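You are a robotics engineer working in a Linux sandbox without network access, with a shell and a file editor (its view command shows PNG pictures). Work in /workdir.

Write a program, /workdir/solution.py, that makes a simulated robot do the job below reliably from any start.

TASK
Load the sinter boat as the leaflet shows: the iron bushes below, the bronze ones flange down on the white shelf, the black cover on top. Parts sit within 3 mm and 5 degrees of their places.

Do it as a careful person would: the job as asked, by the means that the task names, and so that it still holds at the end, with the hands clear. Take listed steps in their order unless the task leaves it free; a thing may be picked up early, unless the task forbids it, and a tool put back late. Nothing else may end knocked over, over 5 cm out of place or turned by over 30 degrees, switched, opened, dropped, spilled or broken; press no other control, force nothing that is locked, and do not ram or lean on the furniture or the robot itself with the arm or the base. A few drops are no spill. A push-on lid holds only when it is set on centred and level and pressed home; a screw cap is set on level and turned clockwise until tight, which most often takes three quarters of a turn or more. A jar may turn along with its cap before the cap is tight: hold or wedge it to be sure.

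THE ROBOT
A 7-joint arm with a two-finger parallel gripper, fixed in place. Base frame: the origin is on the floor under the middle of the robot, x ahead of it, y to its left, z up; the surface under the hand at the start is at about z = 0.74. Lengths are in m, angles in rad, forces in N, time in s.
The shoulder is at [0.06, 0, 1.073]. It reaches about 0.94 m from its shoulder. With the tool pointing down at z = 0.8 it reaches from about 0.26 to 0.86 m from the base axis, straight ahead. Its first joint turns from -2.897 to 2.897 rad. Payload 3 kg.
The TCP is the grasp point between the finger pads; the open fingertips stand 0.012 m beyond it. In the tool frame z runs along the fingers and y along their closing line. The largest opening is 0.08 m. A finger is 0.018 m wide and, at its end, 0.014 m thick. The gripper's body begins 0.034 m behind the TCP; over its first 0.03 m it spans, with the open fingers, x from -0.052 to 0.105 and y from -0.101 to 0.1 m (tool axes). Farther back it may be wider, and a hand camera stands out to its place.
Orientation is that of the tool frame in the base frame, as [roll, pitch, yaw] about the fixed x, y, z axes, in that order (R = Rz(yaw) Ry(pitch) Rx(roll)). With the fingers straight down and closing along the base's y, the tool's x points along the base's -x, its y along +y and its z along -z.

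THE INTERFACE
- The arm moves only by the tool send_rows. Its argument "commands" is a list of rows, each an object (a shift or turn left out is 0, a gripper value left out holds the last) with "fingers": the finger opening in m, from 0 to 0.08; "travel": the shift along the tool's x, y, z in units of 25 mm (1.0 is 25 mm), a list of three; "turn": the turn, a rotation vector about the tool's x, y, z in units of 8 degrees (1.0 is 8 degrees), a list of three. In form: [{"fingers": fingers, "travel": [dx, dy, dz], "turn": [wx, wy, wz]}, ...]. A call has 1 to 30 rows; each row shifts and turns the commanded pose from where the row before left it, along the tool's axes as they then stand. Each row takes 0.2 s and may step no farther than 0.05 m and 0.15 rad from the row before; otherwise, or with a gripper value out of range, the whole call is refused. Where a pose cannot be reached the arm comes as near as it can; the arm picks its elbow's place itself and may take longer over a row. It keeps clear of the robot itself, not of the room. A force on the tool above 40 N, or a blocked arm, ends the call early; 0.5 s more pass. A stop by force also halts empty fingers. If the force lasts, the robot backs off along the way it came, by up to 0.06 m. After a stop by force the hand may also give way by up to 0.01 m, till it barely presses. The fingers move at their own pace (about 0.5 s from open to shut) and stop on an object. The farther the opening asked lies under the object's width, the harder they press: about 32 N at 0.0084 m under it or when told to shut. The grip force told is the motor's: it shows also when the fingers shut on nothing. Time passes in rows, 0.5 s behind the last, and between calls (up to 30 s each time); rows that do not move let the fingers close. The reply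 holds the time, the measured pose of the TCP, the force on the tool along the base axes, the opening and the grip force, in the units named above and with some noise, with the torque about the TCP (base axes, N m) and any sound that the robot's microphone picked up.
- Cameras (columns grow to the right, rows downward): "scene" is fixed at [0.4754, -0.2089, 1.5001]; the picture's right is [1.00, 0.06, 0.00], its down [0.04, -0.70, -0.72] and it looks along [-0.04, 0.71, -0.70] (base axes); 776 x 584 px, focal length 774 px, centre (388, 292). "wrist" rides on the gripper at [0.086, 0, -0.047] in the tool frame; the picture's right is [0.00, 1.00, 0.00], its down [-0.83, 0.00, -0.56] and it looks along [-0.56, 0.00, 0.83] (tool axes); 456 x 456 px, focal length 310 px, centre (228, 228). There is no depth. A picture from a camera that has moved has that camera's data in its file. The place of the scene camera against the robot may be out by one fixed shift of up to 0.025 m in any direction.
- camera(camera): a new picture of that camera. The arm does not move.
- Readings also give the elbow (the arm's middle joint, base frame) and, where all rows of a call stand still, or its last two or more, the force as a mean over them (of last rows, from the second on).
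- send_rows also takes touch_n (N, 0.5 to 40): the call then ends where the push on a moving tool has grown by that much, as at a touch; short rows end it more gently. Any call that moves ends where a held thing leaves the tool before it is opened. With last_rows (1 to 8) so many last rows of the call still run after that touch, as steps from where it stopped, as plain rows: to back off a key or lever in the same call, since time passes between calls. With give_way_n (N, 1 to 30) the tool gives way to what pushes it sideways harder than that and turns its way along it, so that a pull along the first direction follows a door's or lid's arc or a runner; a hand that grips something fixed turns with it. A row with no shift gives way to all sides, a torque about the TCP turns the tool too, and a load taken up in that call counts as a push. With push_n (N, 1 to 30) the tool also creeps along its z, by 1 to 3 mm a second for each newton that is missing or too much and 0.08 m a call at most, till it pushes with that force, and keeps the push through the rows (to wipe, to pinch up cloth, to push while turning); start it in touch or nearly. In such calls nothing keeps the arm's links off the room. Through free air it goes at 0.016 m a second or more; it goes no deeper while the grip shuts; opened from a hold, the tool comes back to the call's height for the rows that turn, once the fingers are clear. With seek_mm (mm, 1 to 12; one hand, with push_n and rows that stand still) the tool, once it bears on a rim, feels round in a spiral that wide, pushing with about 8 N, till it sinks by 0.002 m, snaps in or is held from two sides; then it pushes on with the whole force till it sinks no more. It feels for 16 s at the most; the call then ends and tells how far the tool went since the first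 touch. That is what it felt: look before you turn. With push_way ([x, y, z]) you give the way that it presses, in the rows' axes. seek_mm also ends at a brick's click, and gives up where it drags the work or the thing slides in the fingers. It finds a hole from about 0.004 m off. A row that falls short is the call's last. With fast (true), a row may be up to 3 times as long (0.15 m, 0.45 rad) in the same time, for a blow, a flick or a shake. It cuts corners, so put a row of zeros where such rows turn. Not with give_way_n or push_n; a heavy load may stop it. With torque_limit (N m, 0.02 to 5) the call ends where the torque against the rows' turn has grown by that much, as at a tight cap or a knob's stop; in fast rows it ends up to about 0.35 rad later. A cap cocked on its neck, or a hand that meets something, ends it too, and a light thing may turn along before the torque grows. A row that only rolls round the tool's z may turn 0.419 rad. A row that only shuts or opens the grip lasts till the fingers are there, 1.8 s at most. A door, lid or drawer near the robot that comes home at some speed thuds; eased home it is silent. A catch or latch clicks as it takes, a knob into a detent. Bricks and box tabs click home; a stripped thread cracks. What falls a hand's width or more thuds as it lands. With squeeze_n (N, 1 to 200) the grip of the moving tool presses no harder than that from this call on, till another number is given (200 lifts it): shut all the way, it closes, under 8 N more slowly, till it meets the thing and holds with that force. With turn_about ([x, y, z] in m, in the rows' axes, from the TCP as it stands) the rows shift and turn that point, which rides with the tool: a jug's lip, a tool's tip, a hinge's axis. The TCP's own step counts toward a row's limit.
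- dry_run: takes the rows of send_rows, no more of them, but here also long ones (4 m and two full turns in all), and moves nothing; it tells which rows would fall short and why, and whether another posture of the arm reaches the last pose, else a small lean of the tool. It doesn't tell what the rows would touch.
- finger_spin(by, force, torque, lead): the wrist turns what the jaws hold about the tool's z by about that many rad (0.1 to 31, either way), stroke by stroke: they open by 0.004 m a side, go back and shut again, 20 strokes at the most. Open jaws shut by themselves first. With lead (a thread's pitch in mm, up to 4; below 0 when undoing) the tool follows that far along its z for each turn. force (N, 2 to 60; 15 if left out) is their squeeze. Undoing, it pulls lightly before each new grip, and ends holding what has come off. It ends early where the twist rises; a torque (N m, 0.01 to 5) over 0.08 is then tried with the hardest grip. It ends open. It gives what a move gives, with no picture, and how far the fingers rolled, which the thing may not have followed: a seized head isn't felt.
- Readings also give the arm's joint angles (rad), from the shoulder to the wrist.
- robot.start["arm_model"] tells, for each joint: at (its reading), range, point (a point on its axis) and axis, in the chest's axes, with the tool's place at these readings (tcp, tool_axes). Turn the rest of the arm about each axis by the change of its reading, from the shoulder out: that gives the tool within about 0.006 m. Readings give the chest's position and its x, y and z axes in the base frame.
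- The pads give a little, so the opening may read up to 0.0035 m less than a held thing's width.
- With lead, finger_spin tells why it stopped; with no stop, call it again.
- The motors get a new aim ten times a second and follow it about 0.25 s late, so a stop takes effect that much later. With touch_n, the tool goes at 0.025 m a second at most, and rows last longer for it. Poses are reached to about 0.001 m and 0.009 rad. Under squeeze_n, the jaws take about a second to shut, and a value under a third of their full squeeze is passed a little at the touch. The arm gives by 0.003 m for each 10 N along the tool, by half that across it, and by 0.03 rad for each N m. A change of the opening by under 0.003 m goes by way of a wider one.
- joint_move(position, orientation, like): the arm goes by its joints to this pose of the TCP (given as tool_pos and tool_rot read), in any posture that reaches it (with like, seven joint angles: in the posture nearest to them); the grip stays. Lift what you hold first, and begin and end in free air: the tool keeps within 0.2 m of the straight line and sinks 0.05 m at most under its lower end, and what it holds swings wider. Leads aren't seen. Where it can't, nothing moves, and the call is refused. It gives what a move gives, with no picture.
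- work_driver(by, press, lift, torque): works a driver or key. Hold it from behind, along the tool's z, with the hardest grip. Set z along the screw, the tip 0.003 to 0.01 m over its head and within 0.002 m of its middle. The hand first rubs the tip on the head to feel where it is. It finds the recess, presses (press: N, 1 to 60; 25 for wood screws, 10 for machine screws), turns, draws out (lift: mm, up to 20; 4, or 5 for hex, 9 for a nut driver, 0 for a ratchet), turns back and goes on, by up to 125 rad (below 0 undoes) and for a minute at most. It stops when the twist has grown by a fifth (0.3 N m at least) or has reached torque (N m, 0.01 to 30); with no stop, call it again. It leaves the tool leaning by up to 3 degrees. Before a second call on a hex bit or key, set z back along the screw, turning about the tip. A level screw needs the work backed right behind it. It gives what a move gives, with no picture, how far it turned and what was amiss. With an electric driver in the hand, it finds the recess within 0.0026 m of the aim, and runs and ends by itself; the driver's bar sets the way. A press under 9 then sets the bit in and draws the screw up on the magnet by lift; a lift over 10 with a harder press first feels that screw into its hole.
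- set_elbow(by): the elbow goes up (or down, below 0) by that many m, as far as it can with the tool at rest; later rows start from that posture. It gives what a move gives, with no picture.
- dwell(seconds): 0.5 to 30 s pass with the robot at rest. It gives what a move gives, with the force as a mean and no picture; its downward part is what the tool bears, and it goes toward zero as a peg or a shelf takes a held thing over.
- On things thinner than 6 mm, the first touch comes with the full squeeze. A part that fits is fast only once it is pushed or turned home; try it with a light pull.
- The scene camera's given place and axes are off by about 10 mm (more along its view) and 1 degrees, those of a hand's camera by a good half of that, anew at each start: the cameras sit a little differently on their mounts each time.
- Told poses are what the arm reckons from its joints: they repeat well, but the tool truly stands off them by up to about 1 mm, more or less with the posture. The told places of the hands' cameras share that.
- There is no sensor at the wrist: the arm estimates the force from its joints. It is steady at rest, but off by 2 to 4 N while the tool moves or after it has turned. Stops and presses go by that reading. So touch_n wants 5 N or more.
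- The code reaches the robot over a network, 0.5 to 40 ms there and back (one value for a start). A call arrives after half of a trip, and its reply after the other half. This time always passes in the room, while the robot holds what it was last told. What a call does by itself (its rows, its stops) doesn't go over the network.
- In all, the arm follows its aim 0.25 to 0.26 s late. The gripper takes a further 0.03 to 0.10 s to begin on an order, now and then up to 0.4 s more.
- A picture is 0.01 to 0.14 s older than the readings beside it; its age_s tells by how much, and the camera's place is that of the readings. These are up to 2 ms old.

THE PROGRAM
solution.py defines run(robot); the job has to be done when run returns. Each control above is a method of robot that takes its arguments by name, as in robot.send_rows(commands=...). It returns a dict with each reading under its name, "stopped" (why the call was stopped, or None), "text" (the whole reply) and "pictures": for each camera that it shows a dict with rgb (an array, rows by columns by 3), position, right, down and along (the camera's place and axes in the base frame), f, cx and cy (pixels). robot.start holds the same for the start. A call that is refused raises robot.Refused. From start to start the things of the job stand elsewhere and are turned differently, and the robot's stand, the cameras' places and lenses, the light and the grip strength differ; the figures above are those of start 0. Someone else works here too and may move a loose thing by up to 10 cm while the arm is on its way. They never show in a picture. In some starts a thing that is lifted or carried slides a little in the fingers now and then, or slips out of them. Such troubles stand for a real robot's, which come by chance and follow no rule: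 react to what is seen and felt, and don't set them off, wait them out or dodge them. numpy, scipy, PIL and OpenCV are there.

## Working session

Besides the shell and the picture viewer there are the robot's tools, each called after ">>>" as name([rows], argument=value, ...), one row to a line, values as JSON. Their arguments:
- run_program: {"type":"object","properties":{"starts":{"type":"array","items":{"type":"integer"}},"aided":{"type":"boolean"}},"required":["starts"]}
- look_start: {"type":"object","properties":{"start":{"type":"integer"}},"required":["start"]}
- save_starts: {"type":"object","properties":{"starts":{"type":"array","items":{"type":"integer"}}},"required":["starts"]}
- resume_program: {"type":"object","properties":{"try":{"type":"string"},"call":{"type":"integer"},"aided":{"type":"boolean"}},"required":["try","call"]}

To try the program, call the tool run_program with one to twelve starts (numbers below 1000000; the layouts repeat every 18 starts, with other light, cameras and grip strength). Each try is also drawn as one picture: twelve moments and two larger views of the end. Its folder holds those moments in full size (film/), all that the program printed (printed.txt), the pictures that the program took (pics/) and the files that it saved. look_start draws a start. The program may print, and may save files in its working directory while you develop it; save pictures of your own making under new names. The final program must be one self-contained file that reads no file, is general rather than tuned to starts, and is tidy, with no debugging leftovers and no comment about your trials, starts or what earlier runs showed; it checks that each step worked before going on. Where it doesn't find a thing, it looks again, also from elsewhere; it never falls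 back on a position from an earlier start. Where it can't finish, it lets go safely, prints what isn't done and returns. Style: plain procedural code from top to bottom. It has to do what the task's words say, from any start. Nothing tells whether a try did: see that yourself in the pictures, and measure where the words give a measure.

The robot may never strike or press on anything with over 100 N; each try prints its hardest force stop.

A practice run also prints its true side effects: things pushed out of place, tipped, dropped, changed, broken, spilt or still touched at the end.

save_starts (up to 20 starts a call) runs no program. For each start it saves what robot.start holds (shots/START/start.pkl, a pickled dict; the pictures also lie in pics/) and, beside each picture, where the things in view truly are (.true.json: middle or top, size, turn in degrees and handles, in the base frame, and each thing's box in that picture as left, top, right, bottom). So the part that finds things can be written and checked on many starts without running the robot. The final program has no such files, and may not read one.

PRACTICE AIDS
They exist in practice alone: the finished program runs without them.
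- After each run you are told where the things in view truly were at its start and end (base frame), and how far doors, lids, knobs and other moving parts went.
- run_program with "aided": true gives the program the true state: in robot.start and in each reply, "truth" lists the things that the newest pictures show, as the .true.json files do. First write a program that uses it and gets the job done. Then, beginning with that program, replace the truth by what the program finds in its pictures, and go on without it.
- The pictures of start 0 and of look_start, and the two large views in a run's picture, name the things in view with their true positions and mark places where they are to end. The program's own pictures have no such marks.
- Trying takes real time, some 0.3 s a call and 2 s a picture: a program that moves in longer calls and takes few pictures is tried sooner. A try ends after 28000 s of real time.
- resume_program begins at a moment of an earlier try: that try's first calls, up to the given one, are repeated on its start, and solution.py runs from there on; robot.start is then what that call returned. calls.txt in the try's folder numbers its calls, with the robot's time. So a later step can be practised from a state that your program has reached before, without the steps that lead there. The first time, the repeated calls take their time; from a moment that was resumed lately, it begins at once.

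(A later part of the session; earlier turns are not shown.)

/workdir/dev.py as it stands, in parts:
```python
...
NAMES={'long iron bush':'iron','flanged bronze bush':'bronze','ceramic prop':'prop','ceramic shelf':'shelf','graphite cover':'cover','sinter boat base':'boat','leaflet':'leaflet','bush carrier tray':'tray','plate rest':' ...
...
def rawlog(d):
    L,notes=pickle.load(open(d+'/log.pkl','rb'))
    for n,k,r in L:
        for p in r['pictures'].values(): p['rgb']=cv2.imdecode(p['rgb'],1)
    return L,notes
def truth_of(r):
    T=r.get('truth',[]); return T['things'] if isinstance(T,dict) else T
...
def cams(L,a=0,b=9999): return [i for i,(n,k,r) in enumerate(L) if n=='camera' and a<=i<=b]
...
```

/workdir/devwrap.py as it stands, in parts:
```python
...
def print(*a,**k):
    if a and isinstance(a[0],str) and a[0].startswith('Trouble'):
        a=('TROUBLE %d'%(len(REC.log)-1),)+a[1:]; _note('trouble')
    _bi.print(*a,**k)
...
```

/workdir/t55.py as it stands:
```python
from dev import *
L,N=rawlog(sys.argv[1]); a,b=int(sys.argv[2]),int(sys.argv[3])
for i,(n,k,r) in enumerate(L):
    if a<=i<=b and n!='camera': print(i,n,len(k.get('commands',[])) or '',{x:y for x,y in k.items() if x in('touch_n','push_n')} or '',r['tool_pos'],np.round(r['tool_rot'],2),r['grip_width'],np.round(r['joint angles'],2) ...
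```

>>> run_program(starts=[4003,3013,4012,4013,4014,4015,4016,4017,4021,4029,4039,4047], aided=true)

```text
start 4003: the program ran to its end; ended at 656 s after 276 calls; force stops 0; side effects: none; picture: runs/048_start4003/film.png
truly, at the start (base frame, m): long iron bush middle [0.75, 0.032, 0.752], turned 84.0 degrees; flanged bronze bush middle [0.765, 0.3, 0.751], turned -82.0 degrees; long iron bush middle [0.451, 0.098, 0.754], turned -179.0 degrees; flanged bronze bush middle [0.831, 0.1, 0.751], turned -174.0 degrees; long iron bush middle [0.742, -0.02, 0.754], turned -120.0 degrees; ceramic prop middle [0.712, -0.083, 0.77], turned -130.0 degrees; ceramic prop middle [0.419, -0.253, 0.77], turned -14.0 degrees; ceramic prop middle [0.679, -0.587, 0.77], turned -131.0 degrees; ceramic prop middle [0.727, -0.196, 0.77], turned 126.0 degrees; ceramic shelf middle [0.543, -0.436, 0.76], turned 156.0 degrees; graphite cover middle [0.714, -0.411, 0.758], turned -105.0 degrees; sinter boat base middle [0.6, -0.135, 0.76], turned -90.0 degrees
truly, at the end (base frame, m): long iron bush middle [0.601, -0.181, 0.774], turned 15.0 degrees; flanged bronze bush middle [0.601, -0.135, 0.823], turned -105.0 degrees; long iron bush middle [0.601, -0.135, 0.774], turned 167.0 degrees; flanged bronze bush middle [0.601, -0.182, 0.823], turned -62.0 degrees; long iron bush middle [0.601, -0.09, 0.774], turned -74.0 degrees; flanged bronze bush middle [0.602, -0.089, 0.823], turned 56.0 degrees; ceramic prop middle [0.601, -0.223, 0.79], turned -138.0 degrees; ceramic prop middle [0.601, -0.047, 0.842], turned 21.0 degrees; ceramic prop middle [0.601, -0.223, 0.842], turned -178.0 degrees; ceramic prop middle [0.601, -0.047, 0.79], turned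 142.0 degrees; ceramic shelf middle [0.601, -0.136, 0.814], turned -90.0 degrees; graphite cover middle [0.602, -0.135, 0.86], turned -90.0 degrees; sinter boat base middle [0.6, -0.135, 0.76], turned -90.0 degrees
Done: all twelve parts were seen at their places.
clock 656 real 1010 cpu 151 calls 277

start 3013: the program ran to its end; ended at 762 s after 304 calls; force stops 0; side effects: none; picture: runs/048_start3013/film.png
truly, at the start (base frame, m): long iron bush middle [0.75, 0.032, 0.752], turned 84.0 degrees; flanged bronze bush middle [0.765, 0.3, 0.751], turned -82.0 degrees; long iron bush middle [0.451, 0.098, 0.754], turned -179.0 degrees; flanged bronze bush middle [0.831, 0.1, 0.751], turned -174.0 degrees; long iron bush middle [0.742, -0.02, 0.754], turned -120.0 degrees; flanged bronze bush middle [0.612, 0.267, 0.757], turned 81.0 degrees; ceramic prop middle [0.712, -0.083, 0.77], turned -130.0 degrees; ceramic prop middle [0.419, -0.253, 0.77], turned -14.0 degrees; ceramic prop middle [0.679, -0.587, 0.77], turned -131.0 degrees; ceramic prop middle [0.727, -0.196, 0.77], turned 126.0 degrees; ceramic shelf middle [0.543, -0.436, 0.76], turned 156.0 degrees; graphite cover middle [0.714, -0.411, 0.758], turned -105.0 degrees; sinter boat base middle [0.6, -0.135, 0.76], turned -90.0 degrees
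truly, at the end (base frame, m): long iron bush middle [0.599, -0.181, 0.774], turned 15.0 degrees; flanged bronze bush middle [0.599, -0.137, 0.823], turned -105.0 degrees; long iron bush middle [0.6, -0.135, 0.774], turned 167.0 degrees; flanged bronze bush middle [0.599, -0.182, 0.823], turned -62.0 degrees; long iron bush middle [0.6, -0.089, 0.774], turned -74.0 degrees; flanged bronze bush middle [0.599, -0.089, 0.823], turned 52.0 degrees; ceramic prop middle [0.599, -0.047, 0.79], turned -123.0 degrees; ceramic prop middle [0.599, -0.223, 0.79], turned 22.0 degrees; ceramic prop middle [0.599, -0.223, 0.842], turned -177.0 degrees; ceramic prop middle [0.599, -0.047, 0.842], turned 172.0 degrees; ceramic shelf middle [0.599, -0.136, 0.814], turned -90.0 degrees; graphite cover middle [0.599, -0.134, 0.86], turned -90.0 degrees; sinter boat base middle [0.6, -0.135, 0.76], turned -90.0 degrees
TROUBLE 168 a move stopped: stopped in row 5: the held thing left the tool; the commanded pose is now the measured one
Done: all twelve parts were seen at their places.
clock 762 real 1184 cpu 188 calls 305

start 4012: the program ran to its end; ended at 568 s after 261 calls; force stops 0; side effects: none; picture: runs/048_start4012/film.png
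truly, at the start (base frame, m): long iron bush middle [0.601, 0.356, 0.754], turned 67.0 degrees; flanged bronze bush middle [0.789, 0.006, 0.751], turned 113.0 degrees; long iron bush middle [0.569, -0.133, 0.754], turned 165.0 degrees; flanged bronze bush middle [0.764, 0.201, 0.757], turned -147.0 degrees; long iron bush middle [0.665, 0.098, 0.76], turned -16.0 degrees; flanged bronze bush middle [0.644, 0.199, 0.757], turned 45.0 degrees; ceramic prop middle [0.537, -0.185, 0.77], turned 44.0 degrees; ceramic prop middle [0.457, -0.159, 0.77], turned 76.0 degrees; ceramic prop middle [0.459, -0.389, 0.77], turned 161.0 degrees; ceramic prop middle [0.729, -0.5, 0.77], turned 180.0 degrees; ceramic shelf middle [0.725, -0.345, 0.764], turned -84.0 degrees; graphite cover middle [0.814, -0.336, 0.758], turned -84.0 degrees; sinter boat base middle [0.65, -0.085, 0.76], turned -90.0 degrees
truly, at the end (base frame, m): long iron bush middle [0.65, -0.039, 0.774], turned 34.0 degrees; flanged bronze bush middle [0.651, -0.132, 0.823], turned 67.0 degrees; long iron bush middle [0.651, -0.131, 0.774], turned -150.0 degrees; flanged bronze bush middle [0.651, -0.086, 0.823], turned -163.0 degrees; long iron bush middle [0.65, -0.086, 0.774], turned -25.0 degrees; flanged bronze bush middle [0.651, -0.04, 0.823], turned 26.0 degrees; ceramic prop middle [0.651, 0.003, 0.79], turned 35.0 degrees; ceramic prop middle [0.65, -0.173, 0.79], turned 98.0 degrees; ceramic prop middle [0.651, 0.003, 0.842], turned -155.0 degrees; ceramic prop middle [0.65, -0.173, 0.842], turned 126.0 degrees; ceramic shelf middle [0.651, -0.086, 0.814], turned -90.0 degrees; graphite cover middle [0.651, -0.086, 0.86], turned -91.0 degrees; sinter boat base middle [0.65, -0.085, 0.76],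 turned -90.0 degrees
Done: all twelve parts were seen at their places.
clock 568 real 844 cpu 106 calls 262

start 4013: the program ran to its end; ended at 505 s after 241 calls; force stops 0; side effects: none; picture: runs/048_start4013/film.png
truly, at the start (base frame, m): long iron bush middle [0.849, -0.071, 0.754], turned -159.0 degrees; flanged bronze bush middle [0.616, 0.116, 0.751], turned -145.0 degrees; long iron bush middle [0.85, 0.061, 0.754], turned 173.0 degrees; flanged bronze bush middle [0.864, 0.124, 0.757], turned -150.0 degrees; long iron bush middle [0.636, 0.35, 0.754], turned 156.0 degrees; flanged bronze bush middle [0.697, 0.219, 0.755], turned -119.0 degrees; ceramic prop middle [0.524, -0.463, 0.77], turned -94.0 degrees; ceramic prop middle [0.568, -0.081, 0.77], turned -93.0 degrees; ceramic prop middle [0.636, -0.243, 0.77], turned -48.0 degrees; ceramic prop middle [0.829, -0.133, 0.77], turned -4.0 degrees; ceramic shelf middle [0.692, -0.44, 0.764], turned -70.0 degrees; graphite cover middle [0.771, -0.384, 0.758], turned -70.0 degrees; sinter boat base middle [0.7, -0.085, 0.76], turned -90.0 degrees; bush carrier tray middle [0.79, 0.231, 0.743], turned -4.0 degrees
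truly, at the end (base frame, m): long iron bush middle [0.701, -0.131, 0.774], turned -108.0 degrees; flanged bronze bush middle [0.701, -0.086, 0.823], turned -156.0 degrees; long iron bush middle [0.7, -0.039, 0.774], turned 124.0 degrees; flanged bronze bush middle [0.7, -0.132, 0.823], turned -70.0 degrees; long iron bush middle [0.701, -0.085, 0.774], turned 125.0 degrees; flanged bronze bush middle [0.701, -0.04, 0.823], turned 153.0 degrees; ceramic prop middle [0.701, -0.173, 0.842], turned -50.0 degrees; ceramic prop middle [0.701, 0.003, 0.79], turned -83.0 degrees; ceramic prop middle [0.701, 0.002, 0.842], turned -26.0 degrees; ceramic prop middle [0.7, -0.173, 0.79], turned 6.0 degrees; ceramic shelf middle [0.701, -0.086, 0.814], turned -90.0 degrees; graphite cover middle [0.701, -0.086, 0.86], turned -90.0 degrees; sinter boat base middle [0.7, -0.085, 0.76], turned -90.0 degrees; bush carrier tray middle [0.79, 0.231, 0.743], turned -4.0 degrees
Done: all twelve parts were seen at their places.
clock 505 real 733 cpu 89 calls 242

start 4014: the program ran to its end; ended at 483 s after 236 calls; force stops 0; side effects: none; picture: runs/048_start4014/film.png
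truly, at the start (base frame, m): long iron bush middle [0.301, 0.507, 0.754], turned 37.0 degrees; flanged bronze bush middle [0.245, 0.765, 0.757], turned -21.0 degrees; long iron bush middle [0.136, 0.719, 0.754], turned -171.0 degrees; flanged bronze bush middle [0.32, 0.807, 0.757], turned -138.0 degrees; long iron bush middle [0.043, 0.746, 0.754], turned -136.0 degrees; flanged bronze bush middle [0.229, 0.832, 0.757], turned 62.0 degrees; ceramic prop middle [0.439, 0.681, 0.77], turned 99.0 degrees; ceramic prop middle [0.638, 0.206, 0.77], turned -131.0 degrees; ceramic prop middle [0.777, 0.225, 0.77], turned -113.0 degrees; ceramic prop middle [0.365, 0.456, 0.77], turned 94.0 degrees; ceramic shelf middle [0.569, 0.616, 0.75], turned -19.0 degrees; graphite cover middle [0.687, 0.376, 0.758], turned -48.0 degrees; sinter boat base middle [0.449, 0.541, 0.76], turned -45.0 degrees
truly, at the end (base frame, m): long iron bush middle [0.482, 0.509, 0.774], turned 18.0 degrees; flanged bronze bush middle [0.451, 0.54, 0.823], turned -53.0 degrees; long iron bush middle [0.417, 0.574, 0.774], turned 150.0 degrees; flanged bronze bush middle [0.418, 0.572, 0.823], turned -75.0 degrees; long iron bush middle [0.449, 0.541, 0.774], turned 178.0 degrees; flanged bronze bush middle [0.483, 0.507, 0.823], turned 119.0 degrees; ceramic prop middle [0.387, 0.603, 0.79], turned 84.0 degrees; ceramic prop middle [0.388, 0.603, 0.842], turned -106.0 degrees; ceramic prop middle [0.512, 0.479, 0.842], turned -85.0 degrees; ceramic prop middle [0.512, 0.478, 0.79], turned 82.0 degrees; ceramic shelf middle [0.45, 0.54, 0.814], turned -45.0 degrees; graphite cover middle [0.45, 0.541, 0.86], turned -45.0 degrees; sinter boat base middle [0.449, 0.541, 0.76], turned -45.0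 degrees
Done: all twelve parts were seen at their places.
clock 483 real 734 cpu 83 calls 237

start 4015: the program ran to its end; ended at 531 s after 248 calls; force stops 0; side effects: none; picture: runs/048_start4015/film.png
truly, at the start (base frame, m): long iron bush middle [0.739, 0.222, 0.76], turned -149.0 degrees; flanged bronze bush middle [0.785, 0.353, 0.754], turned 26.0 degrees; long iron bush middle [0.844, 0.401, 0.754], turned -24.0 degrees; flanged bronze bush middle [0.766, 0.048, 0.751], turned -87.0 degrees; long iron bush middle [0.45, 0.239, 0.754], turned 33.0 degrees; flanged bronze bush middle [0.65, 0.202, 0.757], turned 51.0 degrees; ceramic prop middle [0.493, 0.114, 0.77], turned -160.0 degrees; ceramic prop middle [0.518, 0.068, 0.77], turned -145.0 degrees; ceramic prop middle [0.491, -0.097, 0.77], turned 144.0 degrees; ceramic prop middle [0.557, -0.262, 0.77], turned -154.0 degrees; ceramic shelf middle [0.694, -0.389, 0.76], turned 91.0 degrees; graphite cover middle [0.758, -0.276, 0.758], turned -81.0 degrees; sinter boat base middle [0.65, 0.015, 0.76], turned -90.0 degrees; bush carrier tray middle [0.685, 0.295, 0.743], turned 0.0 degrees
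truly, at the end (base frame, m): long iron bush middle [0.651, 0.015, 0.774], turned -166.0 degrees; flanged bronze bush middle [0.651, -0.031, 0.823], turned -63.0 degrees; long iron bush middle [0.651, -0.031, 0.774], turned -140.0 degrees; flanged bronze bush middle [0.652, 0.062, 0.823], turned -152.0 degrees; long iron bush middle [0.651, 0.061, 0.774], turned 1.0 degrees; flanged bronze bush middle [0.651, 0.014, 0.823], turned 2.0 degrees; ceramic prop middle [0.651, -0.073, 0.79], turned -175.0 degrees; ceramic prop middle [0.651, 0.103, 0.79], turned -153.0 degrees; ceramic prop middle [0.651, 0.103, 0.842], turned 157.0 degrees; ceramic prop middle [0.651, -0.074, 0.842], turned -126.0 degrees; ceramic shelf middle [0.652, 0.015, 0.814], turned 90.0 degrees; graphite cover middle [0.652, 0.015, 0.86], turned -90.0 degrees; sinter boat base middle [0.65, 0.015, 0.76], turned -90.0 degrees; bush carrier tray middle [0.685, 0.295, 0.743], turned 0.0 degrees
Done: all twelve parts were seen at their places.
clock 531 real 736 cpu 90 calls 249

start 4016: the program ran to its end; ended at 551 s after 261 calls; force stops 0; side effects: none; picture: runs/048_start4016/film.png
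truly, at the start (base frame, m): long iron bush middle [0.237, 0.747, 0.76], turned -70.0 degrees; flanged bronze bush middle [0.461, 0.54, 0.751], turned -5.0 degrees; long iron bush middle [0.527, 0.611, 0.754], turned -114.0 degrees; flanged bronze bush middle [0.282, 0.711, 0.757], turned -2.0 degrees; long iron bush middle [0.371, 0.328, 0.754], turned 34.0 degrees; flanged bronze bush middle [0.645, 0.562, 0.751], turned -76.0 degrees; ceramic prop middle [0.601, 0.271, 0.77], turned 67.0 degrees; ceramic prop middle [0.815, 0.127, 0.77], turned -111.0 degrees; ceramic prop middle [0.643, 0.297, 0.77], turned 56.0 degrees; ceramic prop middle [0.451, 0.335, 0.77], turned 114.0 degrees; ceramic shelf middle [0.73, 0.062, 0.75], turned 126.0 degrees; graphite cover middle [0.838, 0.338, 0.758], turned -50.0 degrees; sinter boat base middle [0.555, 0.435, 0.76], turned -45.0 degrees
truly, at the end (base frame, m): long iron bush middle [0.587, 0.403, 0.774], turned -102.0 degrees; flanged bronze bush middle [0.523, 0.467, 0.823], turned 17.0 degrees; long iron bush middle [0.555, 0.435, 0.774], turned -121.0 degrees; flanged bronze bush middle [0.556, 0.435, 0.823], turned -29.0 degrees; long iron bush middle [0.522, 0.468, 0.774], turned 32.0 degrees; flanged bronze bush middle [0.588, 0.402, 0.823], turned -14.0 degrees; ceramic prop middle [0.617, 0.373, 0.79], turned 131.0 degrees; ceramic prop middle [0.617, 0.373, 0.842], turned -76.0 degrees; ceramic prop middle [0.493, 0.497, 0.842], turned 119.0 degrees; ceramic prop middle [0.493, 0.497, 0.79], turned 119.0 degrees; ceramic shelf middle [0.556, 0.435, 0.814], turned 135.0 degrees; graphite cover middle [0.555, 0.435, 0.86], turned -45.0 degrees; sinter boat base middle [0.555, 0.435, 0.76], turned -45.0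 degrees
Done: all twelve parts were seen at their places.
clock 551 real 938 cpu 118 calls 262

start 4017: the program ran to its end; ended at 532 s after 249 calls; force stops 0; side effects: none; picture: runs/048_start4017/film.png
truly, at the start (base frame, m): long iron bush middle [0.821, 0.131, 0.754], turned -15.0 degrees; flanged bronze bush middle [0.777, 0.269, 0.756], turned -18.0 degrees; long iron bush middle [0.67, 0.451, 0.76], turned 66.0 degrees; flanged bronze bush middle [0.503, 0.154, 0.751], turned 161.0 degrees; long iron bush middle [0.83, 0.303, 0.754], turned -157.0 degrees; flanged bronze bush middle [0.712, 0.504, 0.754], turned 32.0 degrees; ceramic prop middle [0.774, -0.056, 0.77], turned -162.0 degrees; ceramic prop middle [0.554, -0.228, 0.77], turned -120.0 degrees; ceramic prop middle [0.463, -0.038, 0.77], turned 35.0 degrees; ceramic prop middle [0.658, -0.366, 0.77], turned 42.0 degrees; ceramic shelf middle [0.705, -0.227, 0.764], turned -72.0 degrees; graphite cover middle [0.791, -0.2, 0.758], turned -72.0 degrees; sinter boat base middle [0.65, 0.065, 0.76], turned -90.0 degrees; bush carrier tray middle [0.692, 0.37, 0.743], turned -3.0 degrees
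truly, at the end (base frame, m): long iron bush middle [0.65, 0.112, 0.774], turned 66.0 degrees; flanged bronze bush middle [0.651, 0.112, 0.823], turned 61.0 degrees; long iron bush middle [0.651, 0.065, 0.774], turned 30.0 degrees; flanged bronze bush middle [0.651, 0.066, 0.823], turned 141.0 degrees; long iron bush middle [0.651, 0.019, 0.774], turned -88.0 degrees; flanged bronze bush middle [0.651, 0.02, 0.823], turned 78.0 degrees; ceramic prop middle [0.65, -0.023, 0.79], turned -157.0 degrees; ceramic prop middle [0.651, 0.153, 0.842], turned -95.0 degrees; ceramic prop middle [0.65, 0.153, 0.79], turned 41.0 degrees; ceramic prop middle [0.65, -0.023, 0.842], turned 75.0 degrees; ceramic shelf middle [0.651, 0.066, 0.814], turned -90.0 degrees; graphite cover middle [0.651, 0.065, 0.86], turned -90.0 degrees; sinter boat base middle [0.65, 0.065, 0.76], turned -90.0 degrees; bush carrier tray middle [0.692, 0.37, 0.743], turned -3.0 degrees
Done: all twelve parts were seen at their places.
clock 532 real 796 cpu 94 calls 250

start 4021: the program ran to its end; ended at 975 s after 363 calls; force stops 1, the hardest at 50 N; side effects: none; picture: runs/048_start4021/film.png
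truly, at the start (base frame, m): long iron bush middle [0.75, 0.032, 0.752], turned 84.0 degrees; flanged bronze bush middle [0.765, 0.3, 0.751], turned -82.0 degrees; long iron bush middle [0.451, 0.098, 0.754], turned -179.0 degrees; flanged bronze bush middle [0.831, 0.1, 0.751], turned -174.0 degrees; long iron bush middle [0.742, -0.02, 0.754], turned -120.0 degrees; flanged bronze bush middle [0.612, 0.267, 0.757], turned 81.0 degrees; ceramic prop middle [0.712, -0.083, 0.77], turned -130.0 degrees; ceramic prop middle [0.419, -0.253, 0.77], turned -14.0 degrees; ceramic prop middle [0.679, -0.587, 0.77], turned -131.0 degrees; ceramic prop middle [0.727, -0.196, 0.77], turned 126.0 degrees; ceramic shelf middle [0.543, -0.436, 0.76], turned 156.0 degrees; graphite cover middle [0.714, -0.411, 0.758], turned -105.0 degrees; sinter boat base middle [0.6, -0.135, 0.76], turned -90.0 degrees; plate rest middle [0.671, -0.4, 0.747], turned -105.0 degrees
truly, at the end (base frame, m): long iron bush middle [0.225, -0.188, 0.752], turned 8.0 degrees; flanged bronze bush middle [0.765, 0.3, 0.751], turned -82.0 degrees; long iron bush middle [0.599, -0.136, 0.774], turned 153.0 degrees; flanged bronze bush middle [0.831, 0.1, 0.751], turned -174.0 degrees; long iron bush middle [0.599, -0.089, 0.774], turned -73.0 degrees; flanged bronze bush middle [0.612, 0.267, 0.757], turned 81.0 degrees; ceramic prop middle [0.712, -0.083, 0.77], turned -130.0 degrees; ceramic prop middle [0.419, -0.253, 0.77], turned -14.0 degrees; ceramic prop middle [0.679, -0.587, 0.77], turned -131.0 degrees; ceramic prop middle [0.727, -0.196, 0.77], turned 126.0 degrees; ceramic shelf middle [0.543, -0.436, 0.76], turned 156.0 degrees; graphite cover middle [0.714, -0.411, 0.758], turned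 -105.0 degrees; sinter boat base middle [0.599, -0.136, 0.76], turned -90.0 degrees; plate rest middle [0.671, -0.4, 0.747], turned -105.0 degrees
TROUBLE 54 the iron is not where it was
TROUBLE 105 a move stopped: stopped in row 4: the held thing left the tool; the commanded pose is now the measured one
TROUBLE 190 the fingers did not shut on the iron
Giving up: no iron was found
Not done: iron, prop, prop, shelf, bronze, bronze, bronze, prop, prop, cover
clock 975 real 1551 cpu 532 calls 364

start 4029: the program ran to its end; ended at 713 s after 274 calls; force stops 0; side effects: none; picture: runs/048_start4029/film.png
truly, at the start (base frame, m): long iron bush middle [0.373, 0.15, 0.754], turned -5.0 degrees; flanged bronze bush middle [0.572, 0.233, 0.757], turned 147.0 degrees; long iron bush middle [0.566, 0.412, 0.754], turned 139.0 degrees; flanged bronze bush middle [0.8, 0.249, 0.751], turned 9.0 degrees; long iron bush middle [0.691, 0.221, 0.76], turned 109.0 degrees; flanged bronze bush middle [0.719, -0.032, 0.751], turned 31.0 degrees; ceramic prop middle [0.481, -0.393, 0.77], turned -90.0 degrees; ceramic prop middle [0.656, -0.218, 0.77], turned 169.0 degrees; ceramic prop middle [0.52, -0.415, 0.77], turned -177.0 degrees; ceramic prop middle [0.907, -0.288, 0.77], turned 50.0 degrees; ceramic shelf middle [0.49, -0.007, 0.75], turned -92.0 degrees; graphite cover middle [0.728, -0.318, 0.758], turned -89.0 degrees
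truly, at the end (base frame, m): long iron bush middle [0.601, -0.035, 0.774], turned -31.0 degrees; flanged bronze bush middle [0.6, -0.036, 0.823], turned 123.0 degrees; long iron bush middle [0.6, -0.081, 0.774], turned 101.0 degrees; flanged bronze bush middle [0.601, -0.081, 0.823], turned 107.0 degrees; flanged bronze bush middle [0.601, 0.011, 0.823], turned -27.0 degrees; ceramic prop middle [0.601, -0.123, 0.79], turned -2.0 degrees; ceramic prop middle [0.6, 0.053, 0.79], turned -171.0 degrees; ceramic prop middle [0.601, 0.053, 0.842], turned -135.0 degrees; ceramic prop middle [0.601, -0.123, 0.842], turned -37.0 degrees; ceramic shelf middle [0.601, -0.035, 0.814], turned 90.0 degrees; graphite cover middle [0.6, -0.035, 0.86], turned -90.0 degrees
Done: all twelve parts were seen at their places.
clock 713 real 1192 cpu 209 calls 275

start 4039: the program ran to its end; ended at 1417 s after 535 calls; force stops 0; side effects: none; picture: runs/048_start4039/film.png
truly, at the start (base frame, m): long iron bush middle [0.75, 0.032, 0.752], turned 84.0 degrees; flanged bronze bush middle [0.765, 0.3, 0.751], turned -82.0 degrees; long iron bush middle [0.451, 0.098, 0.754], turned -179.0 degrees; flanged bronze bush middle [0.831, 0.1, 0.751], turned -174.0 degrees; long iron bush middle [0.742, -0.02, 0.754], turned -120.0 degrees; flanged bronze bush middle [0.612, 0.267, 0.757], turned 81.0 degrees; ceramic prop middle [0.712, -0.083, 0.77], turned -130.0 degrees; ceramic prop middle [0.419, -0.253, 0.77], turned -14.0 degrees; ceramic prop middle [0.679, -0.587, 0.77], turned -131.0 degrees; ceramic prop middle [0.727, -0.196, 0.77], turned 126.0 degrees; ceramic shelf middle [0.543, -0.436, 0.76], turned 156.0 degrees; graphite cover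 middle [0.714, -0.411, 0.758], turned -105.0 degrees; sinter boat base middle [0.6, -0.135, 0.76], turned -90.0 degrees
truly, at the end (base frame, m): long iron bush middle [0.599, -0.182, 0.774], turned 15.0 degrees; flanged bronze bush middle [0.747, -0.131, 0.753], turned -87.0 degrees; long iron bush middle [0.599, -0.136, 0.774], turned 167.0 degrees; flanged bronze bush middle [0.751, -0.177, 0.753], turned -106.0 degrees; long iron bush middle [0.599, -0.089, 0.774], turned -74.0 degrees; flanged bronze bush middle [0.745, -0.085, 0.753], turned 102.0 degrees; ceramic prop middle [0.459, 0.211, 0.751], turned 32.0 degrees; ceramic prop middle [0.52, -0.049, 0.755], turned 144.0 degrees; ceramic prop middle [0.6, -0.223, 0.79], turned -178.0 degrees; ceramic prop middle [0.599, -0.048, 0.79], turned -170.0 degrees; ceramic shelf middle [0.76, -0.13, 0.76], turned -87.0 degrees; graphite cover middle [0.714, -0.411, 0.758], turned -105.0 degrees; sinter boat base middle [0.599, -0.135, 0.76], turned -90.0 degrees
TROUBLE 150 a move stopped: stopped in row 12: the held thing left the tool; the commanded pose is now the measured one
TROUBLE 240 the peg is not to be seen
TROUBLE 326 the hand touched something on its way down
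Giving up: no shelf was found
Not done: shelf, bronze, bronze, bronze, prop, prop, cover
clock 1417 real 1907 cpu 544 calls 536

start 4047: the program ran to its end; ended at 751 s after 292 calls; force stops 0; side effects: none; picture: runs/048_start4047/film.png
truly, at the start (base frame, m): long iron bush middle [0.373, 0.15, 0.754], turned -5.0 degrees; flanged bronze bush middle [0.572, 0.233, 0.757], turned 147.0 degrees; long iron bush middle [0.566, 0.412, 0.754], turned 139.0 degrees; flanged bronze bush middle [0.8, 0.249, 0.751], turned 9.0 degrees; long iron bush middle [0.691, 0.221, 0.76], turned 109.0 degrees; flanged bronze bush middle [0.719, -0.032, 0.751], turned 31.0 degrees; ceramic prop middle [0.481, -0.393, 0.77], turned -90.0 degrees; ceramic prop middle [0.656, -0.218, 0.77], turned 169.0 degrees; ceramic prop middle [0.52, -0.415, 0.77], turned -177.0 degrees; ceramic prop middle [0.907, -0.288, 0.77], turned 50.0 degrees; ceramic shelf middle [0.49, -0.007, 0.75], turned -92.0 degrees; graphite cover middle [0.728, -0.318, 0.758], turned -89.0 degrees; sinter boat base middle [0.6, -0.035, 0.76], turned -90.0 degrees
truly, at the end (base frame, m): long iron bush middle [0.601, -0.034, 0.774], turned -31.0 degrees; flanged bronze bush middle [0.601, -0.037, 0.823], turned 123.0 degrees; long iron bush middle [0.6, 0.011, 0.774], turned 101.0 degrees; flanged bronze bush middle [0.601, -0.083, 0.823], turned 111.0 degrees; long iron bush middle [0.601, -0.081, 0.774], turned 83.0 degrees; flanged bronze bush middle [0.601, 0.01, 0.823], turned -27.0 degrees; ceramic prop middle [0.601, -0.123, 0.79], turned -1.0 degrees; ceramic prop middle [0.601, 0.053, 0.79], turned -171.0 degrees; ceramic prop middle [0.601, 0.052, 0.842],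 turned -135.0 degrees; ceramic prop middle [0.6, -0.123, 0.842], turned -37.0 degrees; ceramic shelf middle [0.601, -0.036, 0.814], turned -90.0 degrees; graphite cover middle [0.601, -0.035, 0.86], turned -90.0 degrees; sinter boat base middle [0.6, -0.035, 0.76], turned -90.0 degrees
TROUBLE 82 the fingers did not shut on the iron
Done: all twelve parts were seen at their places.
clock 751 real 1172 cpu 198 calls 293
```

```bash
cd /workdir && cut -c1-170 runs/048_start4021/out.txt; echo ----; cut -c1-170 runs/048_start4039/out.txt | grep -v "seen\|seat"
```

```text
   closer #42 bronze [0.831, 0.1, 0.749] 0.53>0.77
   closer #46 bronze [0.765, 0.301, 0.749] 0.51>0.79
   closer #50 iron [0.75, 0.032, 0.751] 0.49>0.43
#50 t154 found le0.85 sh0.74 co0.87 tr0.82 re0.69 pr0.79 pr0.77 pr0.75 pr0.74 br0.68 br0.77 br0.79 ir0.65 ir0.63 ir0.43 mount [-2.2  0.1 -4.1]
TROUBLE 54 the iron is not where it was
   missing []
#69 t208 iron (0.464 0.168 0.740) lean 0 s0.78 | cost 0.0 spin 1.6 tilt 0 open 39/23.5
   grip [-0.003  0.005  0.8  ] 0.0
   seat [-0.095 -0.133 -0.8  ] calls 3
   seen [-0.691 -0.236  0.001] 0.0 0.68
#86 t244 iron (0.741 -0.020 0.740) lean 0 s0.69 | cost 0.1 spin 0.8 tilt 0 open 39/22.9
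   grip [-0.003  0.001  0.799] 0.0
   seat [ 0.353  0.164 -0.796] calls 3
   seen [-0.335  0.262  0.001] 0.0 0.63
#103 t279 iron (0.736 0.033 0.752) lean 89 s0.63 | cost 3.3 spin -0.2 tilt 64 open 39/22.6
   #105 send_rows 13 {} 288.0 [0.4944, -0.1161, 0.8263] [4.1, 2.5, 3.1] 0.0 stopped in row 4: the held thing left the tool; the commanded pose is now the measured one
TROUBLE 105 a move stopped: stopped in row 4: the held thing left the tool; the commanded pose is now the measured one
   closer #117 iron [0.554, -0.035, 0.77] 0.30>0.00
   closer #121 iron [0.695, 0.029, 0.753] 0.32>0.00
   closer #125 iron [0.732, -0.092, 0.752] 0.31>0.00
   closer #129 iron [0.672, 0.024, 0.773] 0.26>0.00
   missing ['iron']
   closer #139 iron [0.72, -0.315, 0.77] 0.31>0.00
   closer #143 iron [0.707, -0.306, 0.784] 0.27>0.00
   missing ['iron']
   closer #173 iron [0.72, -0.318, 0.769] 0.29>0.00
   closer #177 iron [0.72, -0.318, 0.77] 0.29>0.00
   closer #181 iron [0.555, -0.04, 0.77] 0.26>0.46
   #190 send_rows 2 {} 528.0 [0.5546, -0.0322, 0.7732] [0.1, 2.0, -0.2] 0.013 stopped in row 1: the force on the tool passed its limit at 50 N (the readings are from afte
TROUBLE 190 the fingers did not shut on the iron
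   closer #202 iron [0.567, 0.041, 0.753] 0.37>0.00
   closer #206 iron [0.634, -0.045, 0.768] 0.31>0.00
   missing ['iron']
   closer #216 iron [0.574, -0.235, 0.771] 0.24>0.00
   missing ['iron']
   closer #243 iron [1.001, 0.052, 0.754] 0.36>0.00
   closer #247 iron [0.708, 0.033, 0.753] 0.28>0.00
   closer #251 iron [0.719, -0.319, 0.77] 0.27>0.00
   closer #283 iron [0.44, -0.722, 0.755] 0.26>0.00
   closer #287 iron [0.72, -0.318, 0.769] 0.29>0.00
   closer #318 iron [0.604, -0.02, 0.753] 0.24>0.00
   closer #322 iron [0.716, -0.316, 0.773] 0.28>0.00
   closer #354 iron [0.952, 0.318, 0.751] 0.28>0.00
   closer #358 iron [0.72, -0.319, 0.769] 0.27>0.00
   closer #362 iron [0.72, -0.319, 0.769] 0.27>0.00
Giving up: no iron was found
Not done: iron, prop, prop, shelf, bronze, bronze, bronze, prop, prop, cover
clock 975 real 1551 cpu 532 calls 364
----
   closer #43 bronze [0.765, 0.3, 0.748] 0.50>0.80
   closer #48 bronze [0.831, 0.099, 0.749] 0.45>0.80
   closer #52 iron [0.75, 0.031, 0.752] 0.53>0.46
#52 t165 found le0.85 sh0.73 co0.84 tr0.78 re0.69 pr0.77 pr0.76 pr0.71 pr0.71 br0.67 br0.80 br0.80 ir0.65 ir0.65 ir0.46 mount [ 1.1 -5.7 -8. ]
#59 t188 iron (0.450 0.098 0.740) lean 0 s0.63 | cost 0.0 spin 1.6 tilt 0 open 39/22.9
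#74 t219 iron (0.741 -0.020 0.740) lean 0 s0.71 | cost 0.1 spin 0.8 tilt 0 open 39/22.9
#91 t254 iron (0.764 0.030 0.751) lean 89 s0.64 | cost 3.3 spin -0.2 tilt 64 open 39/22.6
#108 t295 prop (0.711 -0.084 0.740) lean 0 s0.73 | cost 0.0 spin 1.6 tilt 0 open 37/20.8
#123 t322 prop (0.726 -0.197 0.740) lean 0 s0.75 | cost 0.0 spin 1.6 tilt 0 open 37/21.1
   untwisted #136 [-0.199 -0.176  0.009  2.142 -0.005  1.176 -1.511]
#149 t425 shelf (0.544 -0.433 0.751) lean 22 s0.75 | cost 4.9 spin 0.3 tilt 0 open 70/52.5 DETOUR
   #150 send_rows 13 {} 428.7 [0.4866, -0.5643, 0.7826] [0.1, 2.1, -0.3] 0.0 stopped in row 12: the held thing left the tool; the commanded pose is now the measured one
TROUBLE 150 a move stopped: stopped in row 12: the held thing left the tool; the commanded pose is now the measured one
   missing []
#171 t472 shelf (0.534 -0.470 0.740) lean 0 s0.74 | cost 0.5 spin 0.1 tilt 0 open 69/53.6
#188 t507 bronze (0.764 0.300 0.740) lean 0 s0.71 | cost 0.2 spin 1.6 tilt 0 open 35/18.7
#204 t539 bronze (0.611 0.267 0.745) lean 0 s0.79 | cost 0.2 spin 1.6 tilt 0 open 35/19.0
#219 t572 bronze (0.831 0.099 0.740) lean 0 s0.64 | cost 0.4 spin -0.5 tilt 0 open 35/19.2
#235 t602 prop (0.419 -0.253 0.740) lean 0 s0.78 | cost 0.0 spin 1.6 tilt 0 open 37/21.1
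   grip [0.005 0.026 5.6  ] 0.0
   closer #253 prop [0.636, -0.223, 0.771] 0.51>0.68
   closer #257 prop [0.53, -0.053, 0.752] 0.41>0.57
   closer #261 bronze [0.748, -0.084, 0.755] 0.36>0.00
   closer #265 bronze [0.751, -0.133, 0.754] 0.32>0.33
   closer #269 bronze [0.754, -0.179, 0.754] 0.33>0.00
   missing ['shelf', 'bronze']
   closer #279 bronze [0.752, -0.177, 0.755] 0.36>0.00
   closer #283 bronze [0.75, -0.086, 0.752] 0.36>0.45
   missing ['shelf', 'bronze']
   closer #313 bronze [0.751, -0.177, 0.755] 0.39>0.00
   closer #317 bronze [0.746, -0.181, 0.769] 0.25>0.00
TROUBLE 326 the hand touched something on its way down
   missing ['shelf', 'bronze']
   closer #344 bronze [0.748, -0.132, 0.754] 0.29>0.00
   closer #348 bronze [0.746, -0.085, 0.754] 0.32>0.00
   closer #352 bronze [0.752, -0.177, 0.753] 0.38>0.00
   missing ['shelf', 'bronze']
   closer #383 bronze [0.748, -0.131, 0.755] 0.37>0.45
   closer #387 bronze [0.746, -0.086, 0.753] 0.40>0.46
   closer #391 bronze [0.75, -0.177, 0.756] 0.39>0.00
#400 t1076 prop (0.608 -0.048 0.771) lean 90 s0.75 | cost 9.9 spin 1.7 tilt -132 open 74/59.0 DETOUR
#413 t1114 prop (0.611 -0.224 0.770) lean 90 s0.71 | cost 2.9 spin 0.4 tilt -48 open 37/20.8
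#434 t1169 prop (0.678 -0.587 0.740) lean 0 s0.76 | cost 1.2 spin 3.1 tilt 24 open 37/21.1
   untwisted #466 [-1.    -0.175 -0.052  2.142 -0.009  1.176  0.003]
   closer #482 bronze [0.75, -0.177, 0.755] 0.44>0.42
Giving up: no shelf was found
Not done: shelf, bronze, bronze, bronze, prop, prop, cover
clock 1417 real 1907 cpu 544 calls 536
```

View /workdir/runs/048_start4021/film.png

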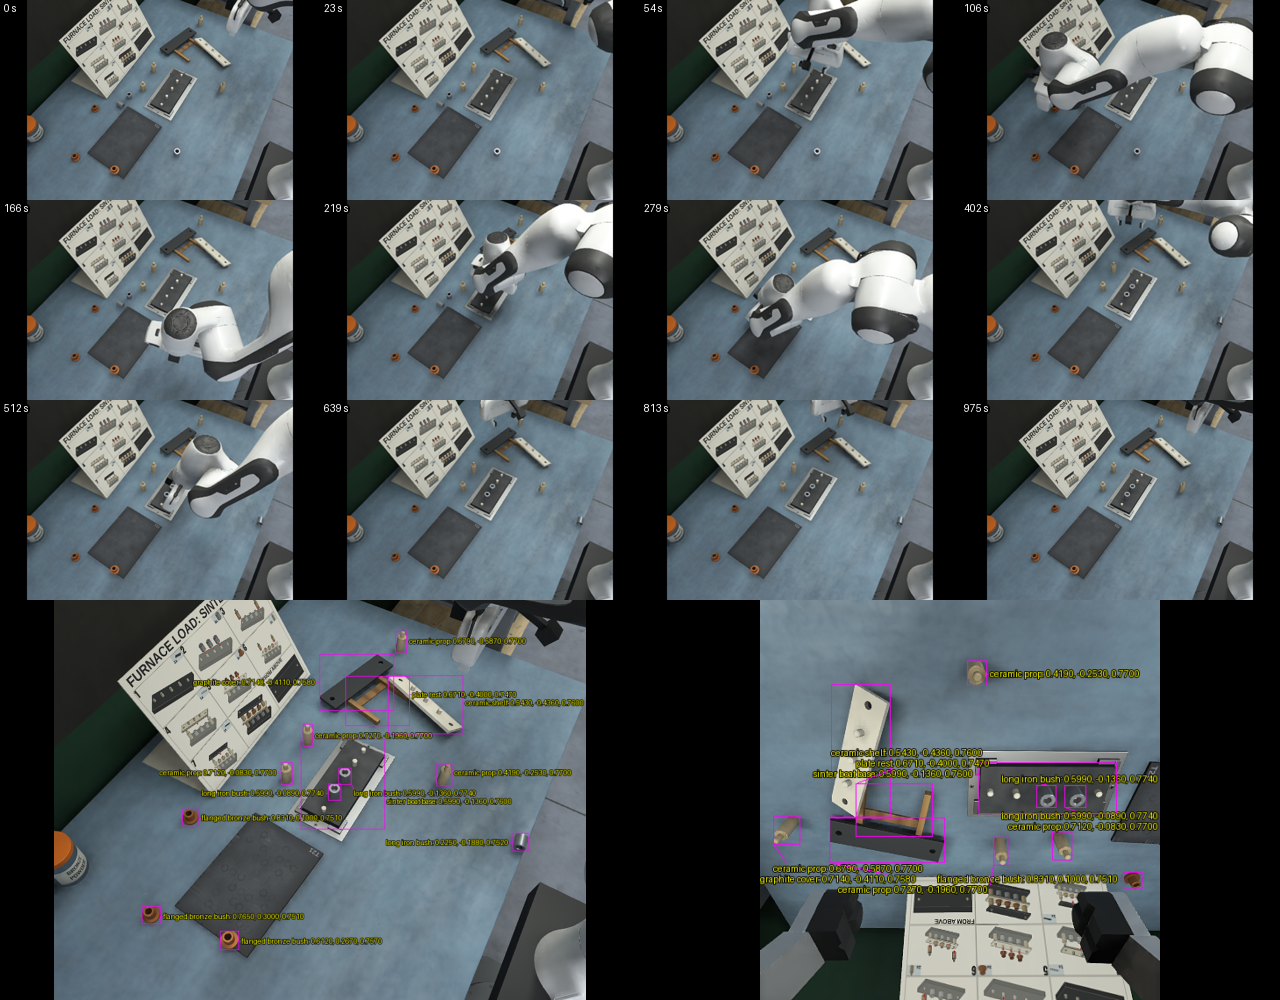

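View /workdir/runs/048_start4039/film.png

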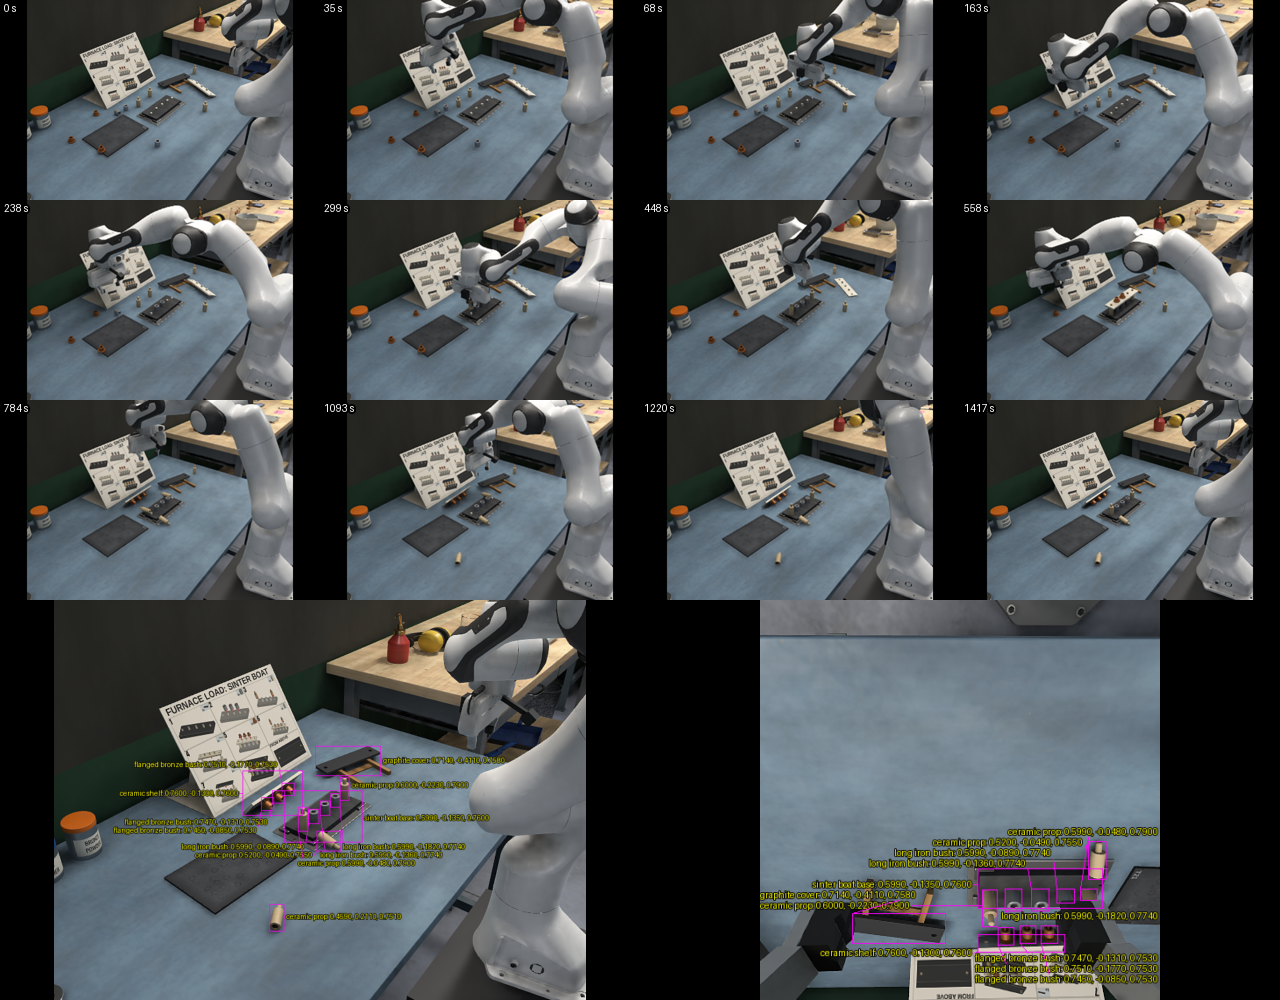

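```bash
cd /workdir && python3 t55.py runs/048_start4039 226 246; python3 - <<'E'
from dev import *
L,N=rawlog('runs/048_start4039')
for i in cams(L,220,250):
    print(i,[(NAMES.get(t['name']),t['centre']) for t in truth_of(L[i][2]) if NAMES.get(t['name']) in('prop','shelf')])
for i in range(233,243): print(i,L[i][2]['text'][:40],L[i][2].get('contact_force'),L[i][2]['text'][-120:] if 'sound' in L[i][2]['text'] else '')
E
```

```text
226 send_rows 2  [0.6001, -0.1825, 0.8332] [-3.14  0.   -1.57] 0.0291 [-0.58  0.46  0.24  2.14 -0.2   0.56 -1.76] 
227 send_rows 3  [0.5995, -0.1821, 0.8883] [-3.14  0.   -1.57] 0.0291 [-0.6   0.34  0.28  2.15 -0.15  0.67 -1.8 ] 
229 send_rows 13  [0.4391, -0.2245, 0.8978] [-3.14 -0.2  -2.19] 0.0796 [-0.6   0.01  0.1   2.57 -0.35  0.62 -1.16] 
231 send_rows 10  [0.4184, -0.2529, 0.8277] [-3.14 -0.   -2.18] 0.0367 [-0.65  0.19  0.03  2.6  -0.03  0.35 -1.55] 
233 send_rows 7  [0.4188, -0.2533, 0.828] [-3.14 -0.   -2.19] 0.0367 [-0.65  0.19  0.03  2.6  -0.03  0.35 -1.54] 
234 send_rows 23 {'touch_n': 7.0} [0.4185, -0.254, 0.7725] [-3.14 -0.   -2.19] 0.0367 [-0.64  0.37  0.02  2.56 -0.04  0.21 -1.53] 
235 send_rows 2  [0.4185, -0.254, 0.7724] [ 3.14 -0.   -2.19] 0.0211 [-0.64  0.37  0.02  2.56 -0.04  0.21 -1.53] 
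236 send_rows 23  [0.5997, -0.0483, 0.8776] [-3.14  0.   -1.58] 0.0078 [-0.35  0.29  0.26  2.25 -0.13  0.61 -1.57] 
238 send_rows 2  [0.5993, -0.0237, 0.877] [-3.14  0.   -1.58] 0.0078 [-0.32  0.29  0.27  2.26 -0.13  0.6  -1.52] 
240 send_rows 2  [0.5997, -0.048, 0.8772] [-3.14  0.   -1.58] 0.0081 [-0.35  0.29  0.26  2.25 -0.13  0.6  -1.57] 
241 send_rows 2  [0.5996, -0.048, 0.8772] [-3.14  0.   -1.56] 0.0179 [-0.35  0.29  0.26  2.25 -0.13  0.6  -1.58] 
242 send_rows 3  [0.5997, -0.0473, 0.9325] [-3.14  0.   -1.56] 0.0179 [-0.36  0.18  0.28  2.24 -0.07  0.73 -1.61] 
243 send_rows 22  [0.6868, -0.0475, 0.9745] [3.14 0.25 0.  ] 0.0798 [-0.45  0.53  0.47  1.6  -0.24  1.33 -3.07] 
245 send_rows 30  [0.6322, 0.0111, 0.9744] [-2.98 -0.12 -3.05] 0.0798 [-0.02  0.24  0.09  1.99 -0.22  1.03  0.09] 
246 send_rows 18  [0.6006, 0.0388, 0.9743] [3.14 0.25 1.57] 0.0798 [ 0.16  0.12 -0.02  2.18 -0.31  0.9   1.91] 
222 [('prop', [0.599, -0.047, 0.79]), ('prop', [0.419, -0.253, 0.77]), ('prop', [0.679, -0.587, 0.77]), ('prop', [0.6, -0.223, 0.79]), ('shelf', [0.6, -0.136, 0.814])]
228 [('prop', [0.599, -0.047, 0.79]), ('prop', [0.419, -0.253, 0.77]), ('prop', [0.679, -0.587, 0.77]), ('prop', [0.6, -0.223, 0.79]), ('shelf', [0.6, -0.136, 0.814])]
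230 [('prop', [0.599, -0.047, 0.79]), ('prop', [0.419, -0.253, 0.77]), ('prop', [0.679, -0.587, 0.77]), ('prop', [0.6, -0.223, 0.79]), ('shelf', [0.6, -0.136, 0.814])]
232 [('prop', [0.599, -0.047, 0.79]), ('prop', [0.419, -0.253, 0.77]), ('prop', [0.679, -0.587, 0.77]), ('prop', [0.6, -0.223, 0.79]), ('shelf', [0.6, -0.136, 0.814])]
237 [('prop', [0.638, -0.047, 0.771]), ('prop', [0.6, -0.047, 0.841]), ('prop', [0.679, -0.587, 0.77]), ('prop', [0.641, -0.222, 0.771]), ('shelf', [0.761, -0.13, 0.76])]
239 [('prop', [0.638, -0.047, 0.771]), ('prop', [0.599, -0.022, 0.841]), ('prop', [0.679, -0.587, 0.77]), ('prop', [0.641, -0.222, 0.771]), ('shelf', [0.761, -0.13, 0.76])]
244 [('prop', [0.638, -0.047, 0.771]), ('prop', [0.52, -0.049, 0.755]), ('prop', [0.679, -0.587, 0.77]), ('prop', [0.641, -0.222, 0.771]), ('shelf', [0.761, -0.13, 0.76])]
247 [('prop', [0.638, -0.047, 0.771]), ('prop', [0.52, -0.049, 0.755]), ('prop', [0.679, -0.587, 0.77]), ('prop', [0.641, -0.222, 0.771]), ('shelf', [0.761, -0.13, 0.76])]
249 [('prop', [0.638, -0.047, 0.771]), ('prop', [0.52, -0.049, 0.755]), ('prop', [0.679, -0.587, 0.77]), ('prop', [0.641, -0.222, 0.771]), ('shelf', [0.761, -0.13, 0.76])]
233 clock: 596.6
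tool_pos: [0.4188, -0.2533, [0.8, -1.0, -1.2] 
234 clock: 601.7
tool_pos: [0.4185, -0.254,  [0.5, 0.3, 2.4] 
235 clock: 602.8
tool_pos: [0.4185, -0.254,  [0.8, 0.2, 1.2] 
236 clock: 608.2
tool_pos: [0.5997, -0.0483, [-0.2, 0.4, -0.2] 
237 taken None 
238 clock: 609.2
tool_pos: [0.5993, -0.0237, [-0.9, 1.5, 0.3] 
239 taken None 
240 clock: 610.1
tool_pos: [0.5997, -0.048,  [-0.3, 1.8, 0.6] 
241 clock: 611.3
tool_pos: [0.5996, -0.048,  [-0.2, 1.0, 1.5] 
242 clock: 612.4
tool_pos: [0.5997, -0.0473, [2.4, 1.1, 0.3] 
```

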